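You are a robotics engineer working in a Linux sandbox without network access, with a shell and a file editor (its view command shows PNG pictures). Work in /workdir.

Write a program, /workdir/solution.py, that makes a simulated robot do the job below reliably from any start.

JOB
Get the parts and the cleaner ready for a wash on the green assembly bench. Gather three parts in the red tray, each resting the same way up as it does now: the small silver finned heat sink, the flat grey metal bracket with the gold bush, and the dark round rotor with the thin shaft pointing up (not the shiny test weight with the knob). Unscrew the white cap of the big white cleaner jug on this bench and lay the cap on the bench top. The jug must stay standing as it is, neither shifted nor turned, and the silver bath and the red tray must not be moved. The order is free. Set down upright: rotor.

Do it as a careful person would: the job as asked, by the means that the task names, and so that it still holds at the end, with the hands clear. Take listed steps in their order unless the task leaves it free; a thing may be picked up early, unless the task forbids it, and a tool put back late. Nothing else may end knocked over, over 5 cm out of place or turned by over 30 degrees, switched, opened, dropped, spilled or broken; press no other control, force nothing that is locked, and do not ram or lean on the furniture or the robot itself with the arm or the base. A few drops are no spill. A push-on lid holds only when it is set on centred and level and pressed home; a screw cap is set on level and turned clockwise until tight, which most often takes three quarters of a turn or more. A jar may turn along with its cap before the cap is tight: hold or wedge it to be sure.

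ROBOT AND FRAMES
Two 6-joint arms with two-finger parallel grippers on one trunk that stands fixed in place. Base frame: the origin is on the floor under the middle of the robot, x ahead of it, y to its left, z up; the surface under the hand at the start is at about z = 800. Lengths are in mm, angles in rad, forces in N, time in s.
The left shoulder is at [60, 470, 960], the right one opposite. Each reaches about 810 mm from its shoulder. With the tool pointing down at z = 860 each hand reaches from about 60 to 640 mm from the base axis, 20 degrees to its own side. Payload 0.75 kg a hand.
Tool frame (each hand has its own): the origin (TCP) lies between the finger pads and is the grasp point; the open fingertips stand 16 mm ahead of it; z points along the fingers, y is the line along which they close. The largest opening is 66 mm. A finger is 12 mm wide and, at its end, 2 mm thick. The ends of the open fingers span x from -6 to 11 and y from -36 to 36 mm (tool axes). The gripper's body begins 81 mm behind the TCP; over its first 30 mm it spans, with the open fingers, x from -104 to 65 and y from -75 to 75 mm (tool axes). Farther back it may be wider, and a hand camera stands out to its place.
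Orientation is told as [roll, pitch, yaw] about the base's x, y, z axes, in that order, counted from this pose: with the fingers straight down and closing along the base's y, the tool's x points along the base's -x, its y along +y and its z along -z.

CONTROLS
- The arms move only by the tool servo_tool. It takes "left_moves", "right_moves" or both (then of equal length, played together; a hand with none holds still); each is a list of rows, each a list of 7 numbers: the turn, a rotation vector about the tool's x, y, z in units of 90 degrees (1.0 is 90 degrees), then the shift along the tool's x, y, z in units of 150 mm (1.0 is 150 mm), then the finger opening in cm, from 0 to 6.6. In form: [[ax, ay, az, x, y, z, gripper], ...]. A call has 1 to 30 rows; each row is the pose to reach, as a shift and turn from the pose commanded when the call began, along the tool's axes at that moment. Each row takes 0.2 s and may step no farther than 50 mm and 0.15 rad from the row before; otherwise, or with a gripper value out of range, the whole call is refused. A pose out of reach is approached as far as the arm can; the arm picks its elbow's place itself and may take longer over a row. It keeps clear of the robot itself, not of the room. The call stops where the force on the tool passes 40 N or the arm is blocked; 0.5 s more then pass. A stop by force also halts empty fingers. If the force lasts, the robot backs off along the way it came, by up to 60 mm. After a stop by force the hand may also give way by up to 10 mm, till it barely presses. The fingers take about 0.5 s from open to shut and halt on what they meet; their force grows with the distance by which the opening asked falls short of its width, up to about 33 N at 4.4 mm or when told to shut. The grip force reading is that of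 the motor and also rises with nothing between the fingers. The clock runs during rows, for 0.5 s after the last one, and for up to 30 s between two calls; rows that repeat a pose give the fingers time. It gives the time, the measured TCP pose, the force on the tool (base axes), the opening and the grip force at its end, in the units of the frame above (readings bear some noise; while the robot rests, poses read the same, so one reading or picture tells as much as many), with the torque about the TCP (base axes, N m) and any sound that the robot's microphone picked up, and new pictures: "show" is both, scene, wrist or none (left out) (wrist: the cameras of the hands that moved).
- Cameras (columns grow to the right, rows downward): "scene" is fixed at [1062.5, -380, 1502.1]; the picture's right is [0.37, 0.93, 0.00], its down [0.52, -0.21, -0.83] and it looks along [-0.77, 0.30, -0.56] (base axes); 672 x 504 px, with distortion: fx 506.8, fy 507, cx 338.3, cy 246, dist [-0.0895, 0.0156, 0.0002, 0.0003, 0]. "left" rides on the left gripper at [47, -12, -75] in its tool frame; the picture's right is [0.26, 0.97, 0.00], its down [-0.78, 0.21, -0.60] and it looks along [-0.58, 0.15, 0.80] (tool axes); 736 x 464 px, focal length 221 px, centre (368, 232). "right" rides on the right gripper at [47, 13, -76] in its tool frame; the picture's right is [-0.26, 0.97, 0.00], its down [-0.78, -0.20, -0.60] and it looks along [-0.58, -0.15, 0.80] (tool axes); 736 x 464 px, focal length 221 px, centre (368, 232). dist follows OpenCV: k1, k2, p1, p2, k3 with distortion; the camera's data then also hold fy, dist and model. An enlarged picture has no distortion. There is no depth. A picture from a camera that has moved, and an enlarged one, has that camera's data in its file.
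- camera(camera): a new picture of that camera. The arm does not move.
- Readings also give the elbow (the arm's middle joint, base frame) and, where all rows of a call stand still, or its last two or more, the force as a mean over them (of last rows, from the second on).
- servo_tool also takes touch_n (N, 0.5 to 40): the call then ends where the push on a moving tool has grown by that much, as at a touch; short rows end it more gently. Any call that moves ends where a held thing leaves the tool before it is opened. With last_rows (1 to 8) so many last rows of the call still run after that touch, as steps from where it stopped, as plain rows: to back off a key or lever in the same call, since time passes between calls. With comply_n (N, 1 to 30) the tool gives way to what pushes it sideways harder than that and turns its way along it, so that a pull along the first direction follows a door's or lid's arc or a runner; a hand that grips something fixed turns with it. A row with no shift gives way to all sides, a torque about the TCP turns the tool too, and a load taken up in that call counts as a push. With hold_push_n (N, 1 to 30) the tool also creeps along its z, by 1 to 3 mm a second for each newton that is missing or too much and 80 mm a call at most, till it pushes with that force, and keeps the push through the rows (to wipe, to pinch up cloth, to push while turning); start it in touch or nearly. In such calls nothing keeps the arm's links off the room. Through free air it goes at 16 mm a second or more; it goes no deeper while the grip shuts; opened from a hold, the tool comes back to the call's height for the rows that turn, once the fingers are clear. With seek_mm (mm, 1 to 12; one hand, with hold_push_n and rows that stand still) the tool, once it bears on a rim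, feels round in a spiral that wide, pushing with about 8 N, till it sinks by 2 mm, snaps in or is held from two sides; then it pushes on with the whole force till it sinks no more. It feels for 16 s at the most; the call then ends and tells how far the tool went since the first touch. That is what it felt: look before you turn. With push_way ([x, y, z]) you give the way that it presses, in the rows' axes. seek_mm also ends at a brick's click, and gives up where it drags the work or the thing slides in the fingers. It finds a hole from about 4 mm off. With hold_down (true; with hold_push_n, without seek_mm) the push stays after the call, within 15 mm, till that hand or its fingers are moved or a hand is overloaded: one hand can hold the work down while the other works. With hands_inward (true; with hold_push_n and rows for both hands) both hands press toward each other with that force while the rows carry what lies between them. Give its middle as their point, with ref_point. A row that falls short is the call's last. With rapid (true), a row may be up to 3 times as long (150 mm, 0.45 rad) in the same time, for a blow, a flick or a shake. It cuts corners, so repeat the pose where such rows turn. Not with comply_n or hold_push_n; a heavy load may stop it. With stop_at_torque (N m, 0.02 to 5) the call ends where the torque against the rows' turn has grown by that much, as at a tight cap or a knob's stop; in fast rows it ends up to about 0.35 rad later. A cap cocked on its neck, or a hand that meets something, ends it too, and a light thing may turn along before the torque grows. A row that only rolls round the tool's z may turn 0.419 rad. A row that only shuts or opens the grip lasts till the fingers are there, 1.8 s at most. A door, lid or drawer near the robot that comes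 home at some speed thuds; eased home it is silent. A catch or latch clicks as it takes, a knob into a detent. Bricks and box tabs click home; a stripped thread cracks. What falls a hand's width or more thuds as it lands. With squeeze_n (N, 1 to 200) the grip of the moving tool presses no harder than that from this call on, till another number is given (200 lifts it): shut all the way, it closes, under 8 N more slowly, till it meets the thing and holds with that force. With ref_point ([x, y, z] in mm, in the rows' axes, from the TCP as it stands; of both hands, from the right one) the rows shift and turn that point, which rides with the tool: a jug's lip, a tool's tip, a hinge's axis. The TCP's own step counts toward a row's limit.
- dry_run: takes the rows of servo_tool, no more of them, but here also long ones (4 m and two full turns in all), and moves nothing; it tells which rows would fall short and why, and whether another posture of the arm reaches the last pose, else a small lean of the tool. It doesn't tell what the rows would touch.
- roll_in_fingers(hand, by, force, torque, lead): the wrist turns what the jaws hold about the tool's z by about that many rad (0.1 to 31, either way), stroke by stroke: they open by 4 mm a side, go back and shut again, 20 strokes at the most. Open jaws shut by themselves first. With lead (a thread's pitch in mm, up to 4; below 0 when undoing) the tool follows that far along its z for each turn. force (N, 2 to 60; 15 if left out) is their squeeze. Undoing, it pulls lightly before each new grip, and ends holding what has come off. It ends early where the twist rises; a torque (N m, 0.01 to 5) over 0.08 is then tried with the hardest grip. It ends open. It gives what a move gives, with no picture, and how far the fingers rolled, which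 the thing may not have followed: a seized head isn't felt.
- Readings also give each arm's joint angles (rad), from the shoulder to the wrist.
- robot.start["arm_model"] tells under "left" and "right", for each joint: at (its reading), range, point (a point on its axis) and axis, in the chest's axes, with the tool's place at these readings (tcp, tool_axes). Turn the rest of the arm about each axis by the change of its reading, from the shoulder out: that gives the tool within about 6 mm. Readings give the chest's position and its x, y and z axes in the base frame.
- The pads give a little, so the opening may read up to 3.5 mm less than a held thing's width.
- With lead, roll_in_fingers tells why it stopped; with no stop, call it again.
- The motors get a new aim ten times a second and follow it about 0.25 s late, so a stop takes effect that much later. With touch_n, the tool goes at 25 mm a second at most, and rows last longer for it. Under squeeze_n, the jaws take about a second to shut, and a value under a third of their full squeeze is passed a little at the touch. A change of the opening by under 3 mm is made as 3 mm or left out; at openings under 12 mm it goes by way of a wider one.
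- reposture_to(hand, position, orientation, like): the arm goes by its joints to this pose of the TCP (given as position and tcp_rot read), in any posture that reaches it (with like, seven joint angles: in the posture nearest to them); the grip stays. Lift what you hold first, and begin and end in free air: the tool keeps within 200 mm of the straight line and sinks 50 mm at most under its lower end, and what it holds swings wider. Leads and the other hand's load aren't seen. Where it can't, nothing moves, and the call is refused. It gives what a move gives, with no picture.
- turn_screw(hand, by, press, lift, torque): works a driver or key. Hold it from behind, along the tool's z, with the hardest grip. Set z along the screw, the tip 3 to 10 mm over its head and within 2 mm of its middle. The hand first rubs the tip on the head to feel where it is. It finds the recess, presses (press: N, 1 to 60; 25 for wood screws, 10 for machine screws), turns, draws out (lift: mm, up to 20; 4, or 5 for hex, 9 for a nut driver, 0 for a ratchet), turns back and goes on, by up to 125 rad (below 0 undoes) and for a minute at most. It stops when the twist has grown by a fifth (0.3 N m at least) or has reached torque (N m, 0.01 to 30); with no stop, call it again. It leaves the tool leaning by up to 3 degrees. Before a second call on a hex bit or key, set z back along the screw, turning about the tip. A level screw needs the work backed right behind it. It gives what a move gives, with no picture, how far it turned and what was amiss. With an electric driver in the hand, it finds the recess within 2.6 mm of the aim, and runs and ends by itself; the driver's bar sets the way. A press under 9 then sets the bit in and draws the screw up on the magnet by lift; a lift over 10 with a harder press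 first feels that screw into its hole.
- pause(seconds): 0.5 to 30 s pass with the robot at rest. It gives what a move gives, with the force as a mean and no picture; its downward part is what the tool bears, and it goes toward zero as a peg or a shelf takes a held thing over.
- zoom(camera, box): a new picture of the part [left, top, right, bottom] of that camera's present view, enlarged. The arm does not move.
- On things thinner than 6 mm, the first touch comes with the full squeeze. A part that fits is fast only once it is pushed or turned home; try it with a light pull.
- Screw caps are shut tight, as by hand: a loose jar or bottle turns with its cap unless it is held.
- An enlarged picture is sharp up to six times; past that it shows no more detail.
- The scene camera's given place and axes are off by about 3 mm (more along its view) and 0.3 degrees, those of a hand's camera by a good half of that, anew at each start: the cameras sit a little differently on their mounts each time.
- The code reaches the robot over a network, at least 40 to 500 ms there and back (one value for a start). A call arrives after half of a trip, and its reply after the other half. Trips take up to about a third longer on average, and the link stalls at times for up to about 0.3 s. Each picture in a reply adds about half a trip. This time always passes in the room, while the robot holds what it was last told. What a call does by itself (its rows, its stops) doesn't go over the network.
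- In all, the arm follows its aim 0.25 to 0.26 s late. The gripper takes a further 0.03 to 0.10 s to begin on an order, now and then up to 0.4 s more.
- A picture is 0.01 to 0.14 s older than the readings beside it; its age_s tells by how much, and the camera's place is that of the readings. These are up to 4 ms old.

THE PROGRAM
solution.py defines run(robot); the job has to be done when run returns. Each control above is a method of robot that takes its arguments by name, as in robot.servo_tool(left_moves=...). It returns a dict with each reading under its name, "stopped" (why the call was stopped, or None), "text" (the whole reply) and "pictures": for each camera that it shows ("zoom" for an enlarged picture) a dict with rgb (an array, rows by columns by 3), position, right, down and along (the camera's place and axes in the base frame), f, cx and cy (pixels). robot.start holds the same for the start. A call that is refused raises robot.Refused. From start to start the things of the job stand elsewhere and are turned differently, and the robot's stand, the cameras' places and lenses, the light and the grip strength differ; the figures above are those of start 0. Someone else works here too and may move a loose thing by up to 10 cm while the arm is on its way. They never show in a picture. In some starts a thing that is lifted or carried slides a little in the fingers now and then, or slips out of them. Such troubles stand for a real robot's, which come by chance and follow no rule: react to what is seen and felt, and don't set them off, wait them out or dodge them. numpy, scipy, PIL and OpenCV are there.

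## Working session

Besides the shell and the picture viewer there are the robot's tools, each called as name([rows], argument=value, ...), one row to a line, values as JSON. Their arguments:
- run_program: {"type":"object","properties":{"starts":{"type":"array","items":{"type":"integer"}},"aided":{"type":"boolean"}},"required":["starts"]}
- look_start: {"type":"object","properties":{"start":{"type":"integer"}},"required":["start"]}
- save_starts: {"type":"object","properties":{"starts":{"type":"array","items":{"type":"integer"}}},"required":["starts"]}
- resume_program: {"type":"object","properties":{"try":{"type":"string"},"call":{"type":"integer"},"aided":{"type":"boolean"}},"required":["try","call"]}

Start 0 reads:
time_s: 0.0
left_position: [300.3, 469.8, 1158.0]
left_tcp_rot: [0.002, 0.007, 0.002]
left_force: [0.4, -0.1, 0.1]
left_wrist_torque: [0.0, -0.01, 0.0]
left_finger_gap: 66.0
left_grasp_force: 0.1
left_joint angles: [0.002, -0.337, 0.0, 1.585, -0.002, 1.901, 0.002]
left_elbow: [16.9, 470.0, 1262.9]
right_position: [300.9, -470.3, 1158.1]
right_tcp_rot: [-0.001, 0.009, -0.003]
right_force: [-0.8, 0.9, 0.9]
right_wrist_torque: [-0.01, -0.05, -0.02]
right_finger_gap: 66.0
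right_grasp_force: 0.0
right_joint angles: [0.0, -0.335, 0.0, 1.583, -0.002, 1.902, 0.002]
right_elbow: [17.9, -469.8, 1263.0]
chest position: [0.0, 0.1, 959.8]
chest axes: [[1.0, 0.0, 0.0], [0.0, 1.0, 0.0], [0.0, 0.0, 1.0]]
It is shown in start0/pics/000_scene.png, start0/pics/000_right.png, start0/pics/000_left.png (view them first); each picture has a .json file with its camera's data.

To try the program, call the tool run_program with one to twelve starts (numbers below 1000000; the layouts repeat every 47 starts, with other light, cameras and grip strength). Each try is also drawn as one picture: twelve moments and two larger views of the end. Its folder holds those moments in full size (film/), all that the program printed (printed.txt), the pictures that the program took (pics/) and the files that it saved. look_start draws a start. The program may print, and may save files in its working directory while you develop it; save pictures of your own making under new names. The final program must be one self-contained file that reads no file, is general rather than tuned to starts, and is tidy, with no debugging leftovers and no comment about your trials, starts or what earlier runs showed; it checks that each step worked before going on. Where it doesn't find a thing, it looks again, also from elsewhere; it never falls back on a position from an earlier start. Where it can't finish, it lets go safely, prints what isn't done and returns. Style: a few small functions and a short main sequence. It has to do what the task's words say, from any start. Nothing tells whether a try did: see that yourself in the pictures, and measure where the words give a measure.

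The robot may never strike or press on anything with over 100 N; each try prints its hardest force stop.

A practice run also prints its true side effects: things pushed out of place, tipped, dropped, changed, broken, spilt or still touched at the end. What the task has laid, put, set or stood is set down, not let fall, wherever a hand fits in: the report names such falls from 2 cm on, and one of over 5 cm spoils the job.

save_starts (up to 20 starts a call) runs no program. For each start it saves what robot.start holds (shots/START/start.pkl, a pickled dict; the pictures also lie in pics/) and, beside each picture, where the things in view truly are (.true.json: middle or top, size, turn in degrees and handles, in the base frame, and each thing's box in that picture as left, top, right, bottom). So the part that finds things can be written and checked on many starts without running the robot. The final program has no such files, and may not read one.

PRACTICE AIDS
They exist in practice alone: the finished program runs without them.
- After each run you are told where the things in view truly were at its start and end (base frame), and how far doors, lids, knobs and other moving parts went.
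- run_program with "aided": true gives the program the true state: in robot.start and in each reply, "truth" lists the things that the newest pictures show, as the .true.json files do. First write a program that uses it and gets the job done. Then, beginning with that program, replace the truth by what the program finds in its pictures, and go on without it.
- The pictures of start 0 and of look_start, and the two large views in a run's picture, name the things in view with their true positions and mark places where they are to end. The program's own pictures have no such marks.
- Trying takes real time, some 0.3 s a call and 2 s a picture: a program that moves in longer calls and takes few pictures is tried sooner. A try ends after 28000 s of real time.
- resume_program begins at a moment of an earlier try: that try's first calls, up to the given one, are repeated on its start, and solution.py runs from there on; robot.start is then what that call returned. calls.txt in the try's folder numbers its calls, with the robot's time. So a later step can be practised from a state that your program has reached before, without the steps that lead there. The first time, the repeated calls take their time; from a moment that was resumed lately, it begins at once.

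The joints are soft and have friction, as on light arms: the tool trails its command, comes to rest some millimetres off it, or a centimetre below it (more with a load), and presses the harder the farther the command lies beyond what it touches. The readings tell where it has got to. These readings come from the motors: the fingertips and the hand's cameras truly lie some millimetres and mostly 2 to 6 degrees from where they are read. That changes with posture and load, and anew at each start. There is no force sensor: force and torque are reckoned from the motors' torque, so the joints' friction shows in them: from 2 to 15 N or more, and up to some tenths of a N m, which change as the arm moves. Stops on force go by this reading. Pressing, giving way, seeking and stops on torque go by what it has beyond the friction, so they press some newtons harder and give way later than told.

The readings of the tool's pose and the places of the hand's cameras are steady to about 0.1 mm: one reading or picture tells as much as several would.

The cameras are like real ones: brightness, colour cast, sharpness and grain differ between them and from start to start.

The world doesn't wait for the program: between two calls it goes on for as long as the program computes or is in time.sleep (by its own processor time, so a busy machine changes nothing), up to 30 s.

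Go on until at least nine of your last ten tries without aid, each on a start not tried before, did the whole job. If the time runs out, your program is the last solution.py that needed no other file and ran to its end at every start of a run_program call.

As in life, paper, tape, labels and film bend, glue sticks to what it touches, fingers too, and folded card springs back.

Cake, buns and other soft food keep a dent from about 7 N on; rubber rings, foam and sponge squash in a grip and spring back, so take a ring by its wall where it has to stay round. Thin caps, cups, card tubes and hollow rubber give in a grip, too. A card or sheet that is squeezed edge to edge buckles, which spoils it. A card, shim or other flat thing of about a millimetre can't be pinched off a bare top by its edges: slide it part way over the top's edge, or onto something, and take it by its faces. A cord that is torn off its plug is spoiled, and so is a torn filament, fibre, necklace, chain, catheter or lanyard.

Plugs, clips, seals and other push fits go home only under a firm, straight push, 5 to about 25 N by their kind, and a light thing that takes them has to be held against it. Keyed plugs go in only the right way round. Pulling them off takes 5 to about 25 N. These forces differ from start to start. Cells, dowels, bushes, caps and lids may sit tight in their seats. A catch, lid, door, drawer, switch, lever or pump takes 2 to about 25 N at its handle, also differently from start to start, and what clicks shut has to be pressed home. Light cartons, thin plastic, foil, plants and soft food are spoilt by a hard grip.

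```bash
cd /workdir; ls -laR . | head -50; cat start0/pics/*.json; nproc; free -g; python3 -c "import cv2, scipy, numpy; print(cv2.__version__, scipy.__version__, numpy.__version__)"; pip list 2>/dev/null
```

```text
.:
total 16
drwxr-xr-x  4 agent agent 4096 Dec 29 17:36 .
drwxr-xr-x 22 root  root  4096 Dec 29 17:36 ..
drwxr-xr-x  2 agent agent 4096 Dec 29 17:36 pics
drwxr-xr-x  3 agent agent 4096 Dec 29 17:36 start0

./pics:
total 8
drwxr-xr-x 2 agent agent 4096 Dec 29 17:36 .
drwxr-xr-x 4 agent agent 4096 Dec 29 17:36 ..

./start0:
total 12
drwxr-xr-x 3 agent agent 4096 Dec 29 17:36 .
drwxr-xr-x 4 agent agent 4096 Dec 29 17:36 ..
drwxr-xr-x 2 agent agent 4096 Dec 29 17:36 pics

./start0/pics:
total 1420
drwxr-xr-x 2 agent agent   4096 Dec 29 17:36 .
drwxr-xr-x 3 agent agent   4096 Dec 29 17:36 ..
-rw-r--r-- 1 agent agent    194 Jan  1  1970 000_left.json
-rw-r--r-- 1 agent agent 467641 Jan  1  1970 000_left.png
-rw-r--r-- 1 agent agent    198 Jan  1  1970 000_right.json
-rw-r--r-- 1 agent agent 469339 Jan  1  1970 000_right.png
-rw-r--r-- 1 agent agent    272 Jan  1  1970 000_scene.json
-rw-r--r-- 1 agent agent 487919 Jan  1  1970 000_scene.png
{"position": [253.7, 457.3, 1233.8], "right": [-0.2578, 0.9662, 0.0023], "down": [0.7805, 0.2068, 0.59], "along": [0.5696, 0.1539, -0.8075], "f": 220.9, "cx": 368.0, "cy": 232.0, "age_s": 0.036}{"position": [254.2, -456.9, 1233.7], "right": [0.2583, 0.966, -0.0054], "down": [0.7812, -0.2055, 0.5895], "along": [0.5684, -0.1566, -0.8077], "f": 220.9, "cx": 368.0, "cy": 232.0, "age_s": 0.034}{"position": [1062.5, -380.0, 1502.1], "right": [0.368, 0.9298, 0.0], "down": [0.5205, -0.206, -0.8286], "along": [-0.7705, 0.3049, -0.5598], "f": 506.8, "cx": 338.3, "cy": 246.0, "fy": 507.0, "dist": [-0.0895, 0.0156, 0.0002, 0.0003, 0], "model":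 "radial", "age_s": 0.07}2
               total        used        free      shared  buff/cache   available
Mem:               3           0           3           0           0           3
Swap:              0           0           0
4.12.0 1.16.1 2.3.5
```

View /workdir/start0/pics/000_scene.png

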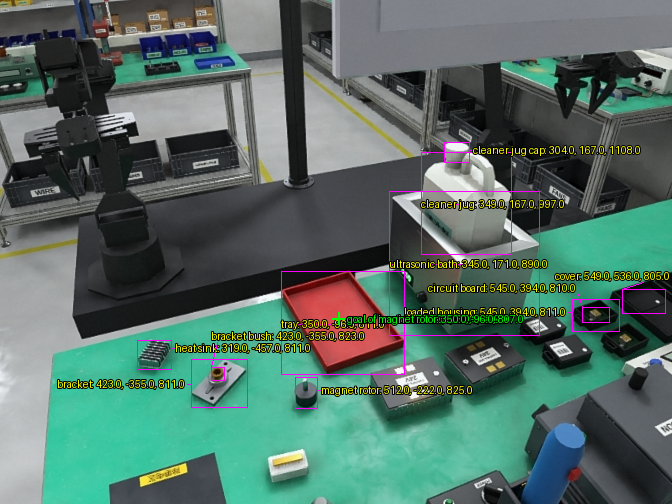

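View /workdir/start0/pics/000_right.png

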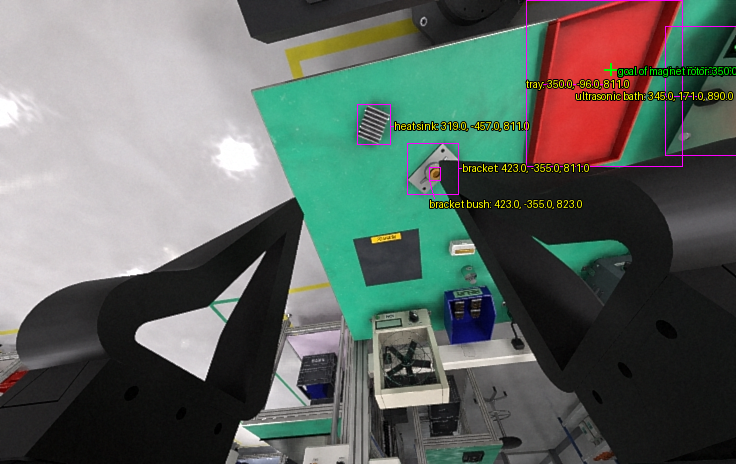

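View /workdir/start0/pics/000_left.png

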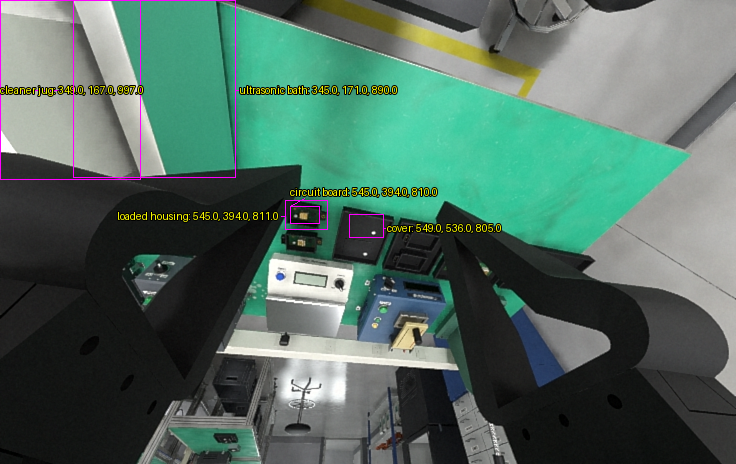

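save_starts(starts=[0,1,2,3,4,5,6,7,8,9,10,11,12,13,14,15,16,17,18,19])

```text
shots/0: start.pkl, pics/000_scene.true.json, pics/000_right.true.json, pics/000_left.true.json
shots/1: start.pkl, pics/000_scene.true.json, pics/000_right.true.json, pics/000_left.true.json
shots/2: start.pkl, pics/000_scene.true.json, pics/000_right.true.json, pics/000_left.true.json
shots/3: start.pkl, pics/000_scene.true.json, pics/000_right.true.json, pics/000_left.true.json
shots/4: start.pkl, pics/000_scene.true.json, pics/000_right.true.json, pics/000_left.true.json
shots/5: start.pkl, pics/000_scene.true.json, pics/000_right.true.json, pics/000_left.true.json
shots/6: start.pkl, pics/000_scene.true.json, pics/000_right.true.json, pics/000_left.true.json
shots/7: start.pkl, pics/000_scene.true.json, pics/000_right.true.json, pics/000_left.true.json
shots/8: start.pkl, pics/000_scene.true.json, pics/000_right.true.json, pics/000_left.true.json
shots/9: start.pkl, pics/000_scene.true.json, pics/000_right.true.json, pics/000_left.true.json
shots/10: start.pkl, pics/000_scene.true.json, pics/000_right.true.json, pics/000_left.true.json
shots/11: start.pkl, pics/000_scene.true.json, pics/000_right.true.json, pics/000_left.true.json
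shots/12: start.pkl, pics/000_scene.true.json, pics/000_right.true.json, pics/000_left.true.json
shots/13: start.pkl, pics/000_scene.true.json, pics/000_right.true.json, pics/000_left.true.json
shots/14: start.pkl, pics/000_scene.true.json, pics/000_right.true.json, pics/000_left.true.json
shots/15: start.pkl, pics/000_scene.true.json, pics/000_right.true.json, pics/000_left.true.json
shots/16: start.pkl, pics/000_scene.true.json, pics/000_right.true.json, pics/000_left.true.json
shots/17: start.pkl, pics/000_scene.true.json, pics/000_right.true.json, pics/000_left.true.json
shots/18: start.pkl, pics/000_scene.true.json, pics/000_right.true.json, pics/000_left.true.json
shots/19: start.pkl, pics/000_scene.true.json, pics/000_right.true.json, pics/000_left.true.json
```

```bash
cd /workdir; ls -R shots | head -40; cat shots/0/pics/*.true.json; python3 -c "
import pickle
d=pickle.load(open('shots/0/start.pkl','rb'))
for k,v in d.items():
    if k=='pictures':
        for c,p in v.items(): print(c,{a:(b if a!='rgb' else b.shape) for a,b in p.items()})
    else: print(k,repr(v))
"
```

```text
shots:
0
1
10
11
12
13
14
15
16
17
18
19
2
3
4
5
6
7
8
9

shots/0:
pics
start.pkl

shots/0/pics:
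000_left.json
000_left.png
000_left.true.json
000_right.json
000_right.png
000_right.true.json
000_scene.json
000_scene.png
000_scene.true.json

shots/1:
pics
start.pkl
{"time_s": 0.0, "things": [{"name": "heat sink", "centre": [319.0, -457.0, 811.0], "size": [50.0, 40.0, 22.0], "yaw": -32.0, "tilt": 0, "foot_top_z": [800.0, 822.0]}, {"name": "tray", "centre": [350.0, -96.0, 811.0], "size": [240.0, 160.0, 22.0], "yaw": -177.0, "tilt": 0, "foot_top_z": [800.0, 822.0]}, {"name": "bracket", "centre": [423.0, -355.0, 811.0], "size": [90.0, 50.0, 22.0], "yaw": 130.0, "tilt": 0, "foot_top_z": [800.0, 822.0]}, {"name": "magnet rotor", "centre": [512.0, -222.0, 825.0], "size": [37.0, 37.0, 50.0], "yaw": 176.0, "tilt": 0, "foot_top_z": [800.0, 850.0]}, {"name": "cleaner jug", "centre": [349.0, 167.0, 997.0], "size": [170.0, 110.0, 273.0], "yaw": 0.0, "tilt": 0, "foot_top_z": [860.0, 1133.0], "box": [0, 0, 140, 179]}, {"name": "assembly bench top", "top": [604.0, 250.0, 800.0], "size": [1760.0, 709.0], "yaw": -90.0}, {"name": "cleaner jug cap", "centre": [304.0, 167.0, 1108.0], "size": [45.0, 44.0, 22.0], "yaw": 0.0, "tilt": 0, "foot_top_z": [1097.0, 1119.0]}, {"name": "bracket bush", "centre": [423.0, -355.0, 823.0], "moves": "slides", "axis": [0.0, 0.0, -1.0], "now": 0.0, "shut_open": [0.0, 8.0]}, {"name": "ultrasonic bath", "centre": [345.0, 171.0, 890.0], "size": [270.0, 176.0, 180.0], "yaw": 0.0, "tilt": 0, "foot_top_z": [800.0, 980.0], "box": [73, 0, 235, 177]}, {"name": "loaded housing", "centre": [545.0, 394.0, 811.0], "size": [96.0, 52.0, 22.0], "yaw": -90.0, "tilt": 0, "foot_top_z": [800.0, 822.0], "box": [285, 200, 327, 229]}, {"name": "circuit board", "centre": [545.0, 394.0, 810.0], "size": [62.0, 42.0, 14.0], "yaw": -90.0, "tilt": 0, "foot_top_z": [803.0, 817.0], "box":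 [290, 206, 319, 223]}, {"name": "cover", "centre": [549.0, 536.0, 805.0], "size": [72.0, 52.0, 3.0], "yaw": -89.0, "tilt": 0, "foot_top_z": [804.0, 807.0], "box": [349, 214, 383, 237]}]}{"time_s": 0.0, "things": [{"name": "heat sink", "centre": [319.0, -457.0, 811.0], "size": [50.0, 40.0, 22.0], "yaw": -32.0, "tilt": 0, "foot_top_z": [800.0, 822.0], "box": [357, 104, 390, 144]}, {"name": "tray", "centre": [350.0, -96.0, 811.0], "size": [240.0, 160.0, 22.0], "yaw": -177.0, "tilt": 0, "foot_top_z": [800.0, 822.0], "box": [526, 0, 682, 166]}, {"name": "bracket", "centre": [423.0, -355.0, 811.0], "size": [90.0, 50.0, 22.0], "yaw": 130.0, "tilt": 0, "foot_top_z": [800.0, 822.0], "box": [407, 143, 458, 194]}, {"name": "magnet rotor", "centre": [512.0, -222.0, 825.0], "size": [37.0, 37.0, 50.0], "yaw": 176.0, "tilt": 0, "foot_top_z": [800.0, 850.0]}, {"name": "cleaner jug", "centre": [349.0, 167.0, 997.0], "size": [170.0, 110.0, 273.0], "yaw": 0.0, "tilt": 0, "foot_top_z": [860.0, 1133.0]}, {"name": "assembly bench top", "top": [604.0, 250.0, 800.0], "size": [1760.0, 709.0], "yaw": -90.0}, {"name": "cleaner jug cap", "centre": [304.0, 167.0, 1108.0], "size": [45.0, 44.0, 22.0], "yaw": 0.0, "tilt": 0, "foot_top_z": [1097.0, 1119.0]}, {"name": "bracket bush", "centre": [423.0, -355.0, 823.0], "moves": "slides", "axis": [0.0, 0.0, -1.0], "now": 0.0, "shut_open": [0.0, 8.0], "box": [429, 167, 440, 180]}, {"name": "ultrasonic bath", "centre": [345.0, 171.0, 890.0], "size": [270.0, 176.0, 180.0], "yaw": 0.0, "tilt": 0, "foot_top_z": [800.0, 980.0], "box": [665, 26, 736, 155]}, {"name": "loaded housing", "centre": [545.0, 394.0, 811.0], "size": [96.0, 52.0, 22.0], "yaw": -90.0, "tilt": 0, "foot_top_z": [800.0, 822.0]}, {"name": "circuit board", "centre": [545.0, 394.0, 810.0], "size":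 [62.0, 42.0, 14.0], "yaw": -90.0, "tilt": 0, "foot_top_z": [803.0, 817.0]}, {"name": "cover", "centre": [549.0, 536.0, 805.0], "size": [72.0, 52.0, 3.0], "yaw": -89.0, "tilt": 0, "foot_top_z": [804.0, 807.0]}]}{"time_s": 0.0, "things": [{"name": "heat sink", "centre": [319.0, -457.0, 811.0], "size": [50.0, 40.0, 22.0], "yaw": -32.0, "tilt": 0, "foot_top_z": [800.0, 822.0], "box": [137, 340, 171, 369]}, {"name": "tray", "centre": [350.0, -96.0, 811.0], "size": [240.0, 160.0, 22.0], "yaw": -177.0, "tilt": 0, "foot_top_z": [800.0, 822.0], "box": [281, 271, 404, 374]}, {"name": "bracket", "centre": [423.0, -355.0, 811.0], "size": [90.0, 50.0, 22.0], "yaw": 130.0, "tilt": 0, "foot_top_z": [800.0, 822.0], "box": [191, 359, 247, 407]}, {"name": "magnet rotor", "centre": [512.0, -222.0, 825.0], "size": [37.0, 37.0, 50.0], "yaw": 176.0, "tilt": 0, "foot_top_z": [800.0, 850.0], "box": [295, 377, 317, 408]}, {"name": "cleaner jug", "centre": [349.0, 167.0, 997.0], "size": [170.0, 110.0, 273.0], "yaw": 0.0, "tilt": 0, "foot_top_z": [860.0, 1133.0], "box": [421, 152, 511, 254]}, {"name": "assembly bench top", "top": [604.0, 250.0, 800.0], "size": [1760.0, 709.0], "yaw": -90.0}, {"name": "cleaner jug cap", "centre": [304.0, 167.0, 1108.0], "size": [45.0, 44.0, 22.0], "yaw": 0.0, "tilt": 0, "foot_top_z": [1097.0, 1119.0], "box": [444, 142, 469, 162]}, {"name": "bracket bush", "centre": [423.0, -355.0, 823.0], "moves": "slides", "axis": [0.0, 0.0, -1.0], "now": 0.0, "shut_open": [0.0, 8.0], "box": [211, 367, 224, 380]}, {"name": "ultrasonic bath", "centre": [345.0, 171.0, 890.0], "size": [270.0, 176.0, 180.0], "yaw": 0.0, "tilt": 0, "foot_top_z": [800.0, 980.0], "box": [389, 191, 539, 335]}, {"name": "loaded housing", "centre": [545.0, 394.0, 811.0], "size": [96.0, 52.0, 22.0], "yaw":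 -90.0, "tilt": 0, "foot_top_z": [800.0, 822.0], "box": [572, 299, 619, 331]}, {"name": "circuit board", "centre": [545.0, 394.0, 810.0], "size": [62.0, 42.0, 14.0], "yaw": -90.0, "tilt": 0, "foot_top_z": [803.0, 817.0], "box": [582, 307, 609, 322]}, {"name": "cover", "centre": [549.0, 536.0, 805.0], "size": [72.0, 52.0, 3.0], "yaw": -89.0, "tilt": 0, "foot_top_z": [804.0, 807.0], "box": [622, 289, 665, 313]}]}stopped None
text 'time_s: 0.0\nleft_position: [300.3, 469.8, 1158.0]\nleft_tcp_rot: [0.002, 0.007, 0.002]\nleft_force: [0.4, -0.1, 0.1]\nleft_wrist_torque: [0.0, -0.01, 0.0]\nleft_finger_gap: 66.0\nleft_grasp_force: 0.1\nleft_joint angles: [0.002, -0.337, 0.0, 1.585, -0.002, 1.901, 0.002]\nleft_elbow: [16.9, 470.0, 1262.9]\nright_position: [300.9, -470.3, 1158.1]\nright_tcp_rot: [-0.001, 0.009, -0.003]\nright_force: [-0.8, 0.9, 0.9]\nright_wrist_torque: [-0.01, -0.05, -0.02]\nright_finger_gap: 66.0\nright_grasp_force: 0.0\nright_joint angles: [0.0, -0.335, 0.0, 1.583, -0.002, 1.902, 0.002]\nright_elbow: [17.9, -469.8, 1263.0]\nchest position: [0.0, 0.1, 959.8]\nchest axes: [[1.0, 0.0, 0.0], [0.0, 1.0, 0.0], [0.0, 0.0, 1.0]]'
time_s 0.0
left_position [300.3, 469.8, 1158.0]
left_tcp_rot [0.002, 0.007, 0.002]
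left_force [0.4, -0.1, 0.1]
left_wrist_torque [0.0, -0.01, 0.0]
left_finger_gap 66.0
left_grasp_force 0.1
left_joint angles [0.002, -0.337, 0.0, 1.585, -0.002, 1.901, 0.002]
left_elbow [16.9, 470.0, 1262.9]
right_position [300.9, -470.3, 1158.1]
right_tcp_rot [-0.001, 0.009, -0.003]
right_force [-0.8, 0.9, 0.9]
right_wrist_torque [-0.01, -0.05, -0.02]
right_finger_gap 66.0
right_grasp_force 0.0
right_joint angles [0.0, -0.335, 0.0, 1.583, -0.002, 1.902, 0.002]
right_elbow [17.9, -469.8, 1263.0]
chest position [0.0, 0.1, 959.8]
chest axes [[1.0, 0.0, 0.0], [0.0, 1.0, 0.0], [0.0, 0.0, 1.0]]
scene {'position': array([1062.5, -380. , 1502.1]), 'right': array([0.368 , 0.9298, 0.    ]), 'down': array([ 0.5205, -0.206 , -0.8286]), 'along': array([-0.7705,  0.3049, -0.5598]), 'f': 506.8, 'cx': 338.3, 'cy': 246.0, 'fy': 507.0, 'dist': array([-0.0895,  0.0156,  0.0002,  0.0003,  0.    ]), 'model': 'radial', 'age_s': 0.07, 'rgb': (504, 672, 3)}
right {'position': array([ 254.2, -456.9, 1233.7]), 'right': array([ 0.2583,  0.966 , -0.0054]), 'down': array([ 0.7812, -0.2055,  0.5895]), 'along': array([ 0.5684, -0.1566, -0.8077]), 'f': 220.9, 'cx': 368.0, 'cy': 232.0, 'age_s': 0.034, 'rgb': (464, 736, 3)}
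left {'position': array([ 253.7,  457.3, 1233.8]), 'right': array([-0.2578,  0.9662,  0.0023]), 'down': array([0.7805, 0.2068, 0.59  ]), 'along': array([ 0.5696,  0.1539, -0.8075]), 'f': 220.9, 'cx': 368.0, 'cy': 232.0, 'age_s': 0.036, 'rgb': (464, 736, 3)}
arm_model {'left': {'at': [0.0014, -0.33632, 0.0, 1.58563, -0.0014, 1.90031, 0.00192], 'range': [[-3.05433, 3.05433], [-1.81514, 1.22173], [0.0, 0.0], [0.03491, 3.10669], [-3.05433, 3.05433], [-1.8326, 2.19911], [-3.05433, 3.05433]], 'point': [[60.0, 470.0, -48.1], [60.0, 470.0, 0.0], [60.0, 470.0, 0.0], [17.2, 470.1, 302.8], [206.9, 469.8, 366.0], [301.8, 469.7, 397.7], [301.0, 469.8, 292.9]], 'axis': [[0.0, 0.0, -1.0], [0.0014, 1.0, 0.0], [0.0, 0.0, 0.0], [0.0014, 1.0, 0.0], [-0.9488, 0.0013, -0.316], [0.0009, 1.0, 0.0013], [0.008, -0.0013, 1.0]], 'slides': [False, False, False, False, False, False, False], 'tcp': [300.3, 469.9, 197.9], 'tool_axes': [[-1.0, -0.0018, 0.0072], [-0.0018, 1.0, 0.0013], [-0.0072, 0.0013, -1.0]]}, 'right': {'at': [-0.00017, -0.33423, 0.0, 1.58354, -0.00175, 1.90171, 0.0014], 'range': [[-3.05433, 3.05433], [-1.81514, 1.22173], [0.0, 0.0], [0.03491, 3.10669], [-3.05433, 3.05433], [-1.8326, 2.19911], [-3.05433, 3.05433]], 'point': [[60.0, -470.0, -48.0], [60.0, -470.0, 0.0], [60.0, -470.0, 0.0], [17.8, -470.0, 302.9], [207.6, -470.0, 366.2], [302.4, -470.0, 397.8], [301.5, -470.2, 293.0]], 'axis': [[0.0, 0.0, 1.0], [0.0001, 1.0, 0.0], [0.0, 0.0, 0.0], [0.0001, 1.0, 0.0], [0.9487, -0.0001, 0.3161], [0.0007, 1.0, -0.0017], [-0.0094, -0.0017, -1.0]], 'slides': [False, False, False, False, False, False, False], 'tcp': [300.6, -470.4, 198.0], 'tool_axes': [[-1.0, 0.0029, 0.0086], [0.0029, 1.0, -0.0017], [-0.0086, -0.0017, -1.0]]}}
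```

save_starts(starts=[20,21,22,23,24,25,26,27,28,29,30,31,32,33])

```text
shots/20: start.pkl, pics/000_scene.true.json, pics/000_right.true.json, pics/000_left.true.json
shots/21: start.pkl, pics/000_scene.true.json, pics/000_right.true.json, pics/000_left.true.json
shots/22: start.pkl, pics/000_scene.true.json, pics/000_right.true.json, pics/000_left.true.json
shots/23: start.pkl, pics/000_scene.true.json, pics/000_right.true.json, pics/000_left.true.json
shots/24: start.pkl, pics/000_scene.true.json, pics/000_right.true.json, pics/000_left.true.json
shots/25: start.pkl, pics/000_scene.true.json, pics/000_right.true.json, pics/000_left.true.json
shots/26: start.pkl, pics/000_scene.true.json, pics/000_right.true.json, pics/000_left.true.json
shots/27: start.pkl, pics/000_scene.true.json, pics/000_right.true.json, pics/000_left.true.json
shots/28: start.pkl, pics/000_scene.true.json, pics/000_right.true.json, pics/000_left.true.json
shots/29: start.pkl, pics/000_scene.true.json, pics/000_right.true.json, pics/000_left.true.json
shots/30: start.pkl, pics/000_scene.true.json, pics/000_right.true.json, pics/000_left.true.json
shots/31: start.pkl, pics/000_scene.true.json, pics/000_right.true.json, pics/000_left.true.json
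shots/32: start.pkl, pics/000_scene.true.json, pics/000_right.true.json, pics/000_left.true.json
shots/33: start.pkl, pics/000_scene.true.json, pics/000_right.true.json, pics/000_left.true.json
```

```bash
cd /workdir; cat > lst.py <<'E'
import pickle,json,glob,os,numpy as np
for s in sorted(int(x) for x in os.listdir('shots')):
    d=pickle.load(open(f'shots/{s}/start.pkl','rb'))
    t={x['name']:x for x in json.load(open(f'shots/{s}/pics/000_scene.true.json'))['things']}
    o=f'{s:3d} '
    for n in ['heat sink','bracket','magnet rotor','tray','cleaner jug','cleaner jug cap','ultrasonic bath']:
        x=t.get(n)
        o+= f"{n.split()[-1][:4]} {[int(v) for v in x['centre']]} {int(x['yaw'])} | " if x else n+' NONE | '
    print(o)
    print('      ',t['assembly bench top']['top'],t['assembly bench top']['yaw'], d['pictures']['scene']['position'], d['pictures']['scene']['along'], d['pictures']['scene']['f'],d['left_position'],d['right_position'],d['chest position'],[n for n in t if n not in ['heat sink','bracket','magnet rotor','tray','cleaner jug','cleaner jug cap','ultrasonic bath','assembly bench top','bracket bush','loaded housing','circuit board','cover']])
E
python3 lst.py
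```

```text
  0 sink [319, -457, 811] -32 | brac [423, -355, 811] 130 | roto [512, -222, 825] 176 | tray [350, -96, 811] -177 | jug [349, 167, 997] 0 | cap [304, 167, 1108] 0 | bath [345, 171, 890] 0 | 
       [604.0, 250.0, 800.0] -90.0 [1062.5 -380.  1502.1] [-0.7705  0.3049 -0.5598] 506.8 [300.3, 469.8, 1158.0] [300.9, -470.3, 1158.1] [0.0, 0.1, 959.8] []
  1 sink [483, -299, 811] 101 | brac [640, -258, 811] -2 | roto [611, -44, 825] -99 | tray [438, 43, 811] 124 | jug [449, 352, 997] 0 | cap [404, 352, 1108] 0 | bath [445, 355, 890] 0 | 
       [704.0, 550.0, 800.0] -90.0 [ 803.9  677.3 1585.9] [-0.5059 -0.6665 -0.5475] 567.3 [300.3, 470.7, 1158.4] [300.6, -470.0, 1158.2] [0.1, -0.0, 960.0] []
  2 sink [475, -199, 811] -139 | brac [610, -345, 811] 44 | roto [686, -156, 825] 35 | tray [521, 9, 811] 169 | jug [499, 294, 997] 0 | cap [454, 295, 1108] 0 | bath [495, 298, 890] 0 | 
       [754.0, 500.0, 800.0] -90.0 [ 992.8 -626.3 1534.9] [-0.6051  0.4932 -0.625 ] 475.8 [300.5, 470.5, 1157.8] [300.6, -470.2, 1158.7] [-0.0, -0.1, 960.0] []
  3 sink [401, -349, 811] -156 | brac [559, -241, 811] -22 | roto [615, -116, 825] 161 | tray [478, 27, 811] 180 | jug [449, 261, 997] 0 | cap [404, 261, 1108] 0 | bath [445, 265, 890] 0 | 
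       [704.0, 450.0, 800.0] -90.0 [ 945.9 -568.1 1544.9] [-0.6339  0.459  -0.6225] 511.8 [300.4, 469.6, 1157.7] [300.3, -469.5, 1158.5] [-0.1, -0.0, 959.9] []
  4 sink [550, -185, 811] 124 | brac [571, -334, 811] -89 | roto [692, -319, 825] -166 | tray [475, 13, 811] -68 | jug [499, 305, 997] 0 | cap [454, 305, 1108] 0 | bath [495, 309, 890] 0 | 
       [754.0, 500.0, 800.0] -90.0 [ 905.1 -603.4 1640.1] [-0.5224  0.4771 -0.7067] 448.4 [300.6, 470.6, 1158.0] [300.6, -470.5, 1158.2] [0.1, 0.2, 960.0] []
  5 sink [468, -161, 811] -166 | brac [461, -340, 811] 16 | roto [660, -95, 825] -25 | tray [511, 92, 811] 88 | jug [449, 314, 997] 0 | cap [404, 314, 1108] 0 | bath [445, 318, 890] 0 | 
       [704.0, 400.0, 800.0] -90.0 [1145.2  323.3 1592.2] [-0.7604 -0.2349 -0.6054] 531.1 [300.1, 469.6, 1158.0] [300.5, -470.4, 1157.9] [0.1, -0.2, 959.9] []
  6 sink [414, -355, 811] 141 | brac [328, -474, 811] 37 | roto [500, -390, 825] 104 | tray [373, -163, 811] -119 | jug [349, 152, 997] 0 | cap [304, 152, 1108] 0 | bath [345, 156, 890] 0 | 
       [604.0, 350.0, 800.0] -90.0 [1050.5 -783.  1845.5] [-0.5493  0.5088 -0.6629] 632.1 [300.2, 469.9, 1158.4] [300.2, -470.1, 1158.3] [0.0, 0.0, 959.9] []
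  7 sink [523, -164, 811] -77 | brac [557, -311, 811] -115 | roto [731, -336, 825] -173 | tray [455, 62, 811] 81 | jug [499, 294, 997] 0 | cap [454, 294, 1108] 0 | bath [495, 298, 890] 0 | 
       [754.0, 400.0, 800.0] -90.0 [1135.1 -199.  1703.7] [-0.6523  0.123  -0.7479] 513.6 [300.6, 470.2, 1157.9] [300.8, -470.3, 1158.3] [-0.0, -0.1, 960.1] []
  8 sink [357, -506, 811] 121 | brac [557, -457, 811] 75 | roto [572, -302, 825] 29 | tray [349, -113, 811] -132 | jug [349, 154, 997] 0 | cap [304, 154, 1108] 0 | bath [345, 158, 890] 0 | Traceback (most recent call last):
  File "/workdir/lst.py", line 10, in <module>
    print('      ',t['assembly bench top']['top'],t['assembly bench top']['yaw'], d['pictures']['scene']['position'], d['pictures']['scene']['along'], d['pictures']['scene']['f'],d['left_position'],d['right_position'],d['chest position'],[n for n in t if n not in ['heat sink','bracket','magnet rotor','tray','cleaner jug','cleaner jug cap','ultrasonic bath','assembly bench top','bracket bush','loaded housing','circuit board','cover']])
                   ~^^^^^^^^^^^^^^^^^^^^^^
KeyError: 'assembly bench top'
```

```bash
cd /workdir; cat > lst.py <<'E'
import pickle,json,glob,os,numpy as np
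for s in sorted(int(x) for x in os.listdir('shots')):
    d=pickle.load(open(f'shots/{s}/start.pkl','rb'))
    t={}
    for c in ['scene','left','right']:
        t.update({x['name']:x for x in json.load(open(f'shots/{s}/pics/000_{c}.true.json'))['things']})
    o=f'{s:3d} '
    for n in ['heat sink','bracket','magnet rotor','tray','cleaner jug cap','ultrasonic bath']:
        x=t.get(n)
        o+= f"{n.split()[-1][:4]} {[int(v) for v in x['centre']]} {int(x['yaw'])} | " if x else n+' NONE | '
    print(o)
    print('      ',t.get('assembly bench top',{}).get('top'), d['pictures']['scene']['position'], d['pictures']['scene']['f'],[n for n in t if n not in ['heat sink','bracket','magnet rotor','tray','cleaner jug','cleaner jug cap','ultrasonic bath','assembly bench top','bracket bush','loaded housing','circuit board','cover']])
E
python3 lst.py
cat > mont.py <<'E'
import sys,cv2,numpy as np
def mont(ims,cols,out,scale=1.0):
    h=max(i.shape[0] for i in ims);w=max(i.shape[1] for i in ims)
    rows=(len(ims)+cols-1)//cols
    M=np.zeros((rows*h,cols*w,3),np.uint8)
    for k,i in enumerate(ims):
        M[k//cols*h:k//cols*h+i.shape[0],k%cols*w:k%cols*w+i.shape[1]]=i
    if scale!=1: M=cv2.resize(M,None,fx=scale,fy=scale,interpolation=cv2.INTER_AREA)
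    cv2.imwrite(out,M)
if __name__=='__main__':
    out=sys.argv[1];cols=int(sys.argv[2]);sc=float(sys.argv[3])
    ims=[]
    for f in sys.argv[4:]:
        i=cv2.imread(f); cv2.putText(i,'/'.join(f.split('/')[-3:]),(5,15),0,0.5,(0,255,255),1); ims.append(i)
    mont(ims,cols,out,sc)
E
mkdir -p v; python3 mont.py v/a.png 3 1 shots/{1,2,3,4,5,6,7,8,9}/pics/000_scene.png
```

```text
  0 sink [319, -457, 811] -32 | brac [423, -355, 811] 130 | roto [512, -222, 825] 176 | tray [350, -96, 811] -177 | cap [304, 167, 1108] 0 | bath [345, 171, 890] 0 | 
       [604.0, 250.0, 800.0] [1062.5 -380.  1502.1] 506.8 []
  1 sink [483, -299, 811] 101 | brac [640, -258, 811] -2 | roto [611, -44, 825] -99 | tray [438, 43, 811] 124 | cap [404, 352, 1108] 0 | bath [445, 355, 890] 0 | 
       [704.0, 550.0, 800.0] [ 803.9  677.3 1585.9] 567.3 []
  2 sink [475, -199, 811] -139 | brac [610, -345, 811] 44 | roto [686, -156, 825] 35 | tray [521, 9, 811] 169 | cap [454, 295, 1108] 0 | bath [495, 298, 890] 0 | 
       [754.0, 500.0, 800.0] [ 992.8 -626.3 1534.9] 475.8 []
  3 sink [401, -349, 811] -156 | brac [559, -241, 811] -22 | roto [615, -116, 825] 161 | tray [478, 27, 811] 180 | cap [404, 261, 1108] 0 | bath [445, 265, 890] 0 | 
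       [704.0, 450.0, 800.0] [ 945.9 -568.1 1544.9] 511.8 []
  4 sink [550, -185, 811] 124 | brac [571, -334, 811] -89 | roto [692, -319, 825] -166 | tray [475, 13, 811] -68 | cap [454, 305, 1108] 0 | bath [495, 309, 890] 0 | 
       [754.0, 500.0, 800.0] [ 905.1 -603.4 1640.1] 448.4 []
  5 sink [468, -161, 811] -166 | brac [461, -340, 811] 16 | roto [660, -95, 825] -25 | tray [511, 92, 811] 88 | cap [404, 314, 1108] 0 | bath [445, 318, 890] 0 | 
       [704.0, 400.0, 800.0] [1145.2  323.3 1592.2] 531.1 []
  6 sink [414, -355, 811] 141 | brac [328, -474, 811] 37 | roto [500, -390, 825] 104 | tray [373, -163, 811] -119 | cap [304, 152, 1108] 0 | bath [345, 156, 890] 0 | 
       [604.0, 350.0, 800.0] [1050.5 -783.  1845.5] 632.1 []
  7 sink [523, -164, 811] -77 | brac [557, -311, 811] -115 | roto [731, -336, 825] -173 | tray [455, 62, 811] 81 | cap [454, 294, 1108] 0 | bath [495, 298, 890] 0 | 
       [754.0, 400.0, 800.0] [1135.1 -199.  1703.7] 513.6 []
  8 sink [357, -506, 811] 121 | brac [557, -457, 811] 75 | roto [572, -302, 825] 29 | tray [349, -113, 811] -132 | cap [304, 154, 1108] 0 | bath [345, 158, 890] 0 | 
       None [ 840.7  654.7 1586.3] 550.7 []
  9 sink [578, -320, 811] 88 | brac [667, -349, 811] 53 | roto [737, -191, 825] 38 | tray [507, 18, 811] -140 | cap [454, 288, 1108] 0 | bath [495, 292, 890] 0 | 
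       [754.0, 500.0, 800.0] [ 613.2 -658.2 1735.7] 424.7 []
 10 sink [400, -246, 811] -97 | brac [498, -368, 811] 32 | roto [637, -104, 825] -117 | tray [433, -46, 811] 31 | cap [404, 266, 1108] 0 | bath [445, 270, 890] 0 | 
       [704.0, 350.0, 800.0] [1203.5  139.6 1520.6] 509.8 []
 11 sink [370, -211, 811] -119 | brac [583, -191, 811] 137 | roto [594, -284, 825] -166 | tray [404, 29, 811] -72 | cap [354, 266, 1108] 0 | bath [395, 270, 890] 0 | 
       [654.0, 350.0, 800.0] [1029.7 -398.1 1575. ] 511.3 []
 12 sink [394, -398, 811] 132 | brac [571, -380, 811] 83 | roto [595, -151, 825] -128 | tray [406, -50, 811] -27 | cap [354, 216, 1108] 0 | bath [395, 220, 890] 0 | 
       [654.0, 300.0, 800.0] [ 672.4 -787.6 1500.9] 432.8 []
 13 sink [402, -307, 811] 81 | brac [493, -434, 811] 98 | roto [645, -439, 825] -169 | tray [417, -41, 811] -178 | cap [354, 195, 1108] 0 | bath [395, 199, 890] 0 | 
       [654.0, 400.0, 800.0] [1252.9 -115.1 1544.1] 486.4 []
 14 sink [367, -470, 811] 23 | brac [597, -309, 811] -3 | roto [607, -170, 825] -162 | tray [394, -84, 811] 79 | cap [354, 205, 1108] 0 | bath [395, 208, 890] 0 | 
       [654.0, 400.0, 800.0] [ 895.4  446.3 1705.8] 519.6 []
 15 sink [431, -363, 811] 83 | brac [532, -279, 811] 9 | roto [642, -212, 825] -162 | tray [417, -60, 811] -168 | cap [354, 292, 1108] 0 | bath [395, 296, 890] 0 | 
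       [654.0, 400.0, 800.0] [ 769.3  525.5 1726.1] 557.8 []
 16 sink [381, -295, 811] -144 | brac [519, -276, 811] -95 | roto [711, -137, 825] 14 | tray [454, 36, 811] -148 | cap [404, 341, 1108] 0 | bath [445, 345, 890] 0 | 
       [704.0, 550.0, 800.0] [ 830.   526.7 1714.3] 551.3 []
 17 sink [303, -266, 811] 150 | brac [506, -285, 811] -179 | roto [470, -151, 825] 3 | tray [426, -18, 811] 11 | cap [354, 291, 1108] 0 | bath [395, 295, 890] 0 | 
       [654.0, 500.0, 800.0] [ 937.6  113.4 1708.1] 452.3 ['ultrasonic bath timer knob']
 18 sink [529, -343, 811] -71 | brac [660, -326, 811] -102 | roto [678, -108, 825] -30 | tray [497, 7, 811] -11 | cap [454, 289, 1108] 0 | bath [495, 292, 890] 0 | 
       [754.0, 400.0, 800.0] [ 556.8 -817.7 1535.5] 462.7 []
 19 sink [451, -191, 811] 117 | brac [429, -275, 811] 17 | roto [619, -192, 825] -12 | tray [429, -20, 811] -14 | cap [404, 270, 1108] 0 | bath [445, 273, 890] 0 | 
       [704.0, 450.0, 800.0] [ 585.2 -761.2 1558.1] 517.4 []
 20 sink [430, -274, 811] 7 | brac [448, -200, 811] 171 | roto [614, -305, 825] -91 | tray [425, -10, 811] -166 | cap [354, 245, 1108] 0 | bath [395, 249, 890] 0 | 
       [654.0, 450.0, 800.0] [ 871.3 -536.7 1639.2] 459.2 []
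 21 sink [392, -330, 811] 121 | brac [638, -316, 811] 80 | roto [743, -294, 825] 10 | tray [460, -82, 811] 161 | cap [404, 213, 1108] 0 | bath [445, 217, 890] 0 | 
       [704.0, 400.0, 800.0] [1192.8  346.6 1534.3] 576.8 []
 22 sink [329, -318, 811] 22 | brac [559, -433, 811] -143 | roto [489, -218, 825] -7 | tray [416, -33, 811] -20 | cap [354, 183, 1108] 0 | bath [395, 186, 890] 0 | 
       [654.0, 400.0, 800.0] [1017.1   24.7 1797.3] 501.8 []
 23 sink [321, -406, 811] -170 | brac [463, -417, 811] -48 | roto [539, -285, 825] 23 | tray [406, -163, 811] 84 | cap [354, 241, 1108] 0 | bath [395, 245, 890] 0 | 
       [654.0, 350.0, 800.0] [1074.8 -360.2 1553.8] 511.3 []
 24 sink [370, -369, 811] -82 | brac [489, -359, 811] -22 | roto [555, -191, 825] 155 | tray [450, -15, 811] 99 | cap [354, 238, 1108] 0 | bath [395, 242, 890] 0 | 
       [654.0, 450.0, 800.0] [ 636.8  578.3 1709.7] 563.3 []
 25 sink [380, -168, 811] 118 | brac [463, -308, 811] -175 | roto [613, -52, 825] 40 | tray [394, 12, 811] -95 | cap [404, 345, 1108] 0 | bath [445, 348, 890] 0 | 
       [704.0, 550.0, 800.0] [1033.6  358.5 1611.7] 514.1 []
 26 sink [360, -250, 811] -85 | brac [455, -344, 811] -61 | roto [625, -309, 825] -135 | tray [392, -22, 811] -28 | cap [354, 289, 1108] 0 | bath [395, 292, 890] 0 | 
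       [654.0, 400.0, 800.0] [  15.6  504.3 1730.3] 532.0 []
 27 sink [417, -362, 811] 27 | brac [540, -386, 811] 63 | roto [692, -389, 825] 134 | tray [489, 11, 811] 180 | cap [404, 229, 1108] 0 | bath [445, 233, 890] 0 | 
       [704.0, 350.0, 800.0] [1074.8 -464.9 1599.1] 461.1 []
 28 sink [306, -217, 811] 112 | brac [592, -399, 811] -147 | roto [635, -308, 825] -172 | tray [408, -37, 811] 38 | cap [354, 205, 1108] 0 | bath [395, 209, 890] 0 | 
       [654.0, 300.0, 800.0] [ 944.9  -55.7 1843.9] 491.2 []
 29 sink [374, -226, 811] -123 | brac [616, -267, 811] 154 | roto [520, -50, 825] 23 | tray [481, 123, 811] -175 | cap [404, 366, 1108] 0 | bath [445, 370, 890] 0 | 
       [704.0, 450.0, 800.0] [ 614.2 -708.9 1612.3] 446.3 ['ultrasonic bath timer knob']
 30 sink [363, -215, 811] -125 | brac [479, -276, 811] 57 | roto [598, -183, 825] -111 | tray [441, 3, 811] -168 | cap [404, 372, 1108] 0 | bath [445, 376, 890] 0 | 
       [704.0, 450.0, 800.0] [1145.4 -260.9 1487.7] 486.6 ['ultrasonic bath timer knob', 'ultrasonic bath power button']
 31 sink [489, -155, 811] 159 | brac [570, -272, 811] -79 | roto [612, -73, 825] -122 | tray [453, 82, 811] -171 | cap [404, 346, 1108] 0 | bath [445, 350, 890] 0 | 
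       [704.0, 550.0, 800.0] [ 448.5 -615.5 1750. ] 468.5 ['ultrasonic bath timer knob']
 32 sink [394, -286, 811] 138 | brac [595, -194, 811] 94 | roto [698, -237, 825] -100 | tray [451, -38, 811] 80 | cap [354, 284, 1108] 0 | bath [395, 288, 890] 0 | 
       [654.0, 400.0, 800.0] [ -34.  -512.3 1680.4] 556.4 ['ultrasonic bath timer knob']
 33 sink [358, -327, 811] -85 | brac [630, -386, 811] 108 | roto [595, -259, 825] 24 | tray [466, -108, 811] 163 | cap [404, 243, 1108] 0 | bath [445, 247, 890] 0 | 
       [704.0, 450.0, 800.0] [ 916.8  565.5 1655.9] 516.6 []
```

View /workdir/v/a.png

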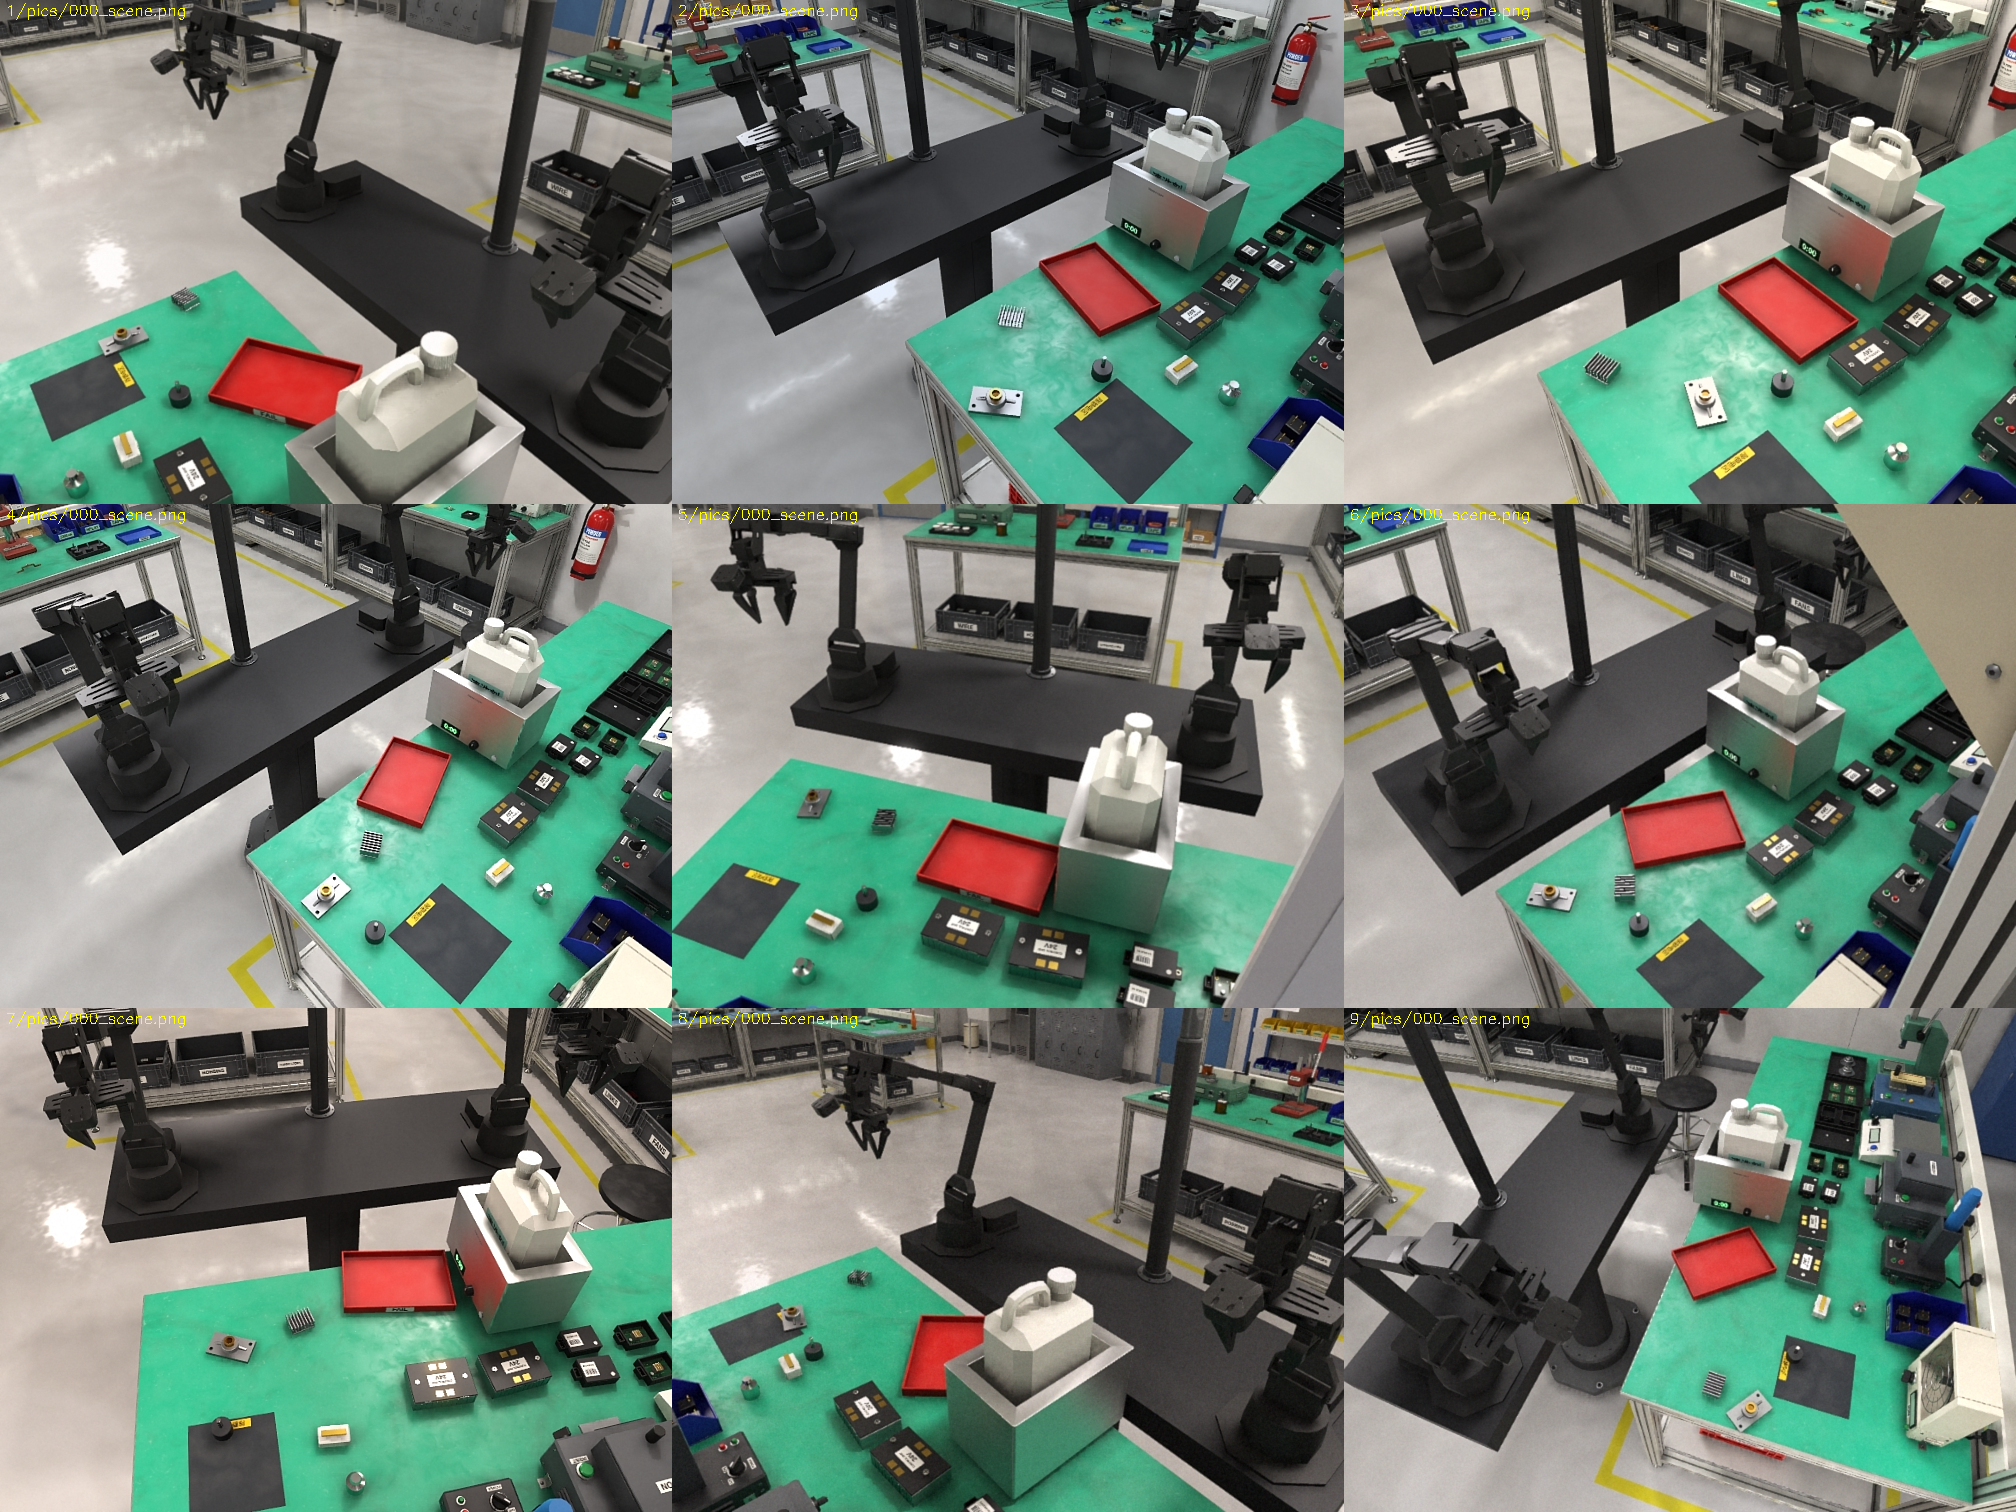

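```bash
cd /workdir; python3 mont.py v/a.png 4 0.75 shots/{10,11,12,13,14,15,16,17,18,19,20,21}/pics/000_scene.png;  python3 mont.py v/b.png 4 0.75 shots/{22,23,24,25,26,27,28,29,30,31,32,33}/pics/000_scene.png
```

```text
(no output)
```

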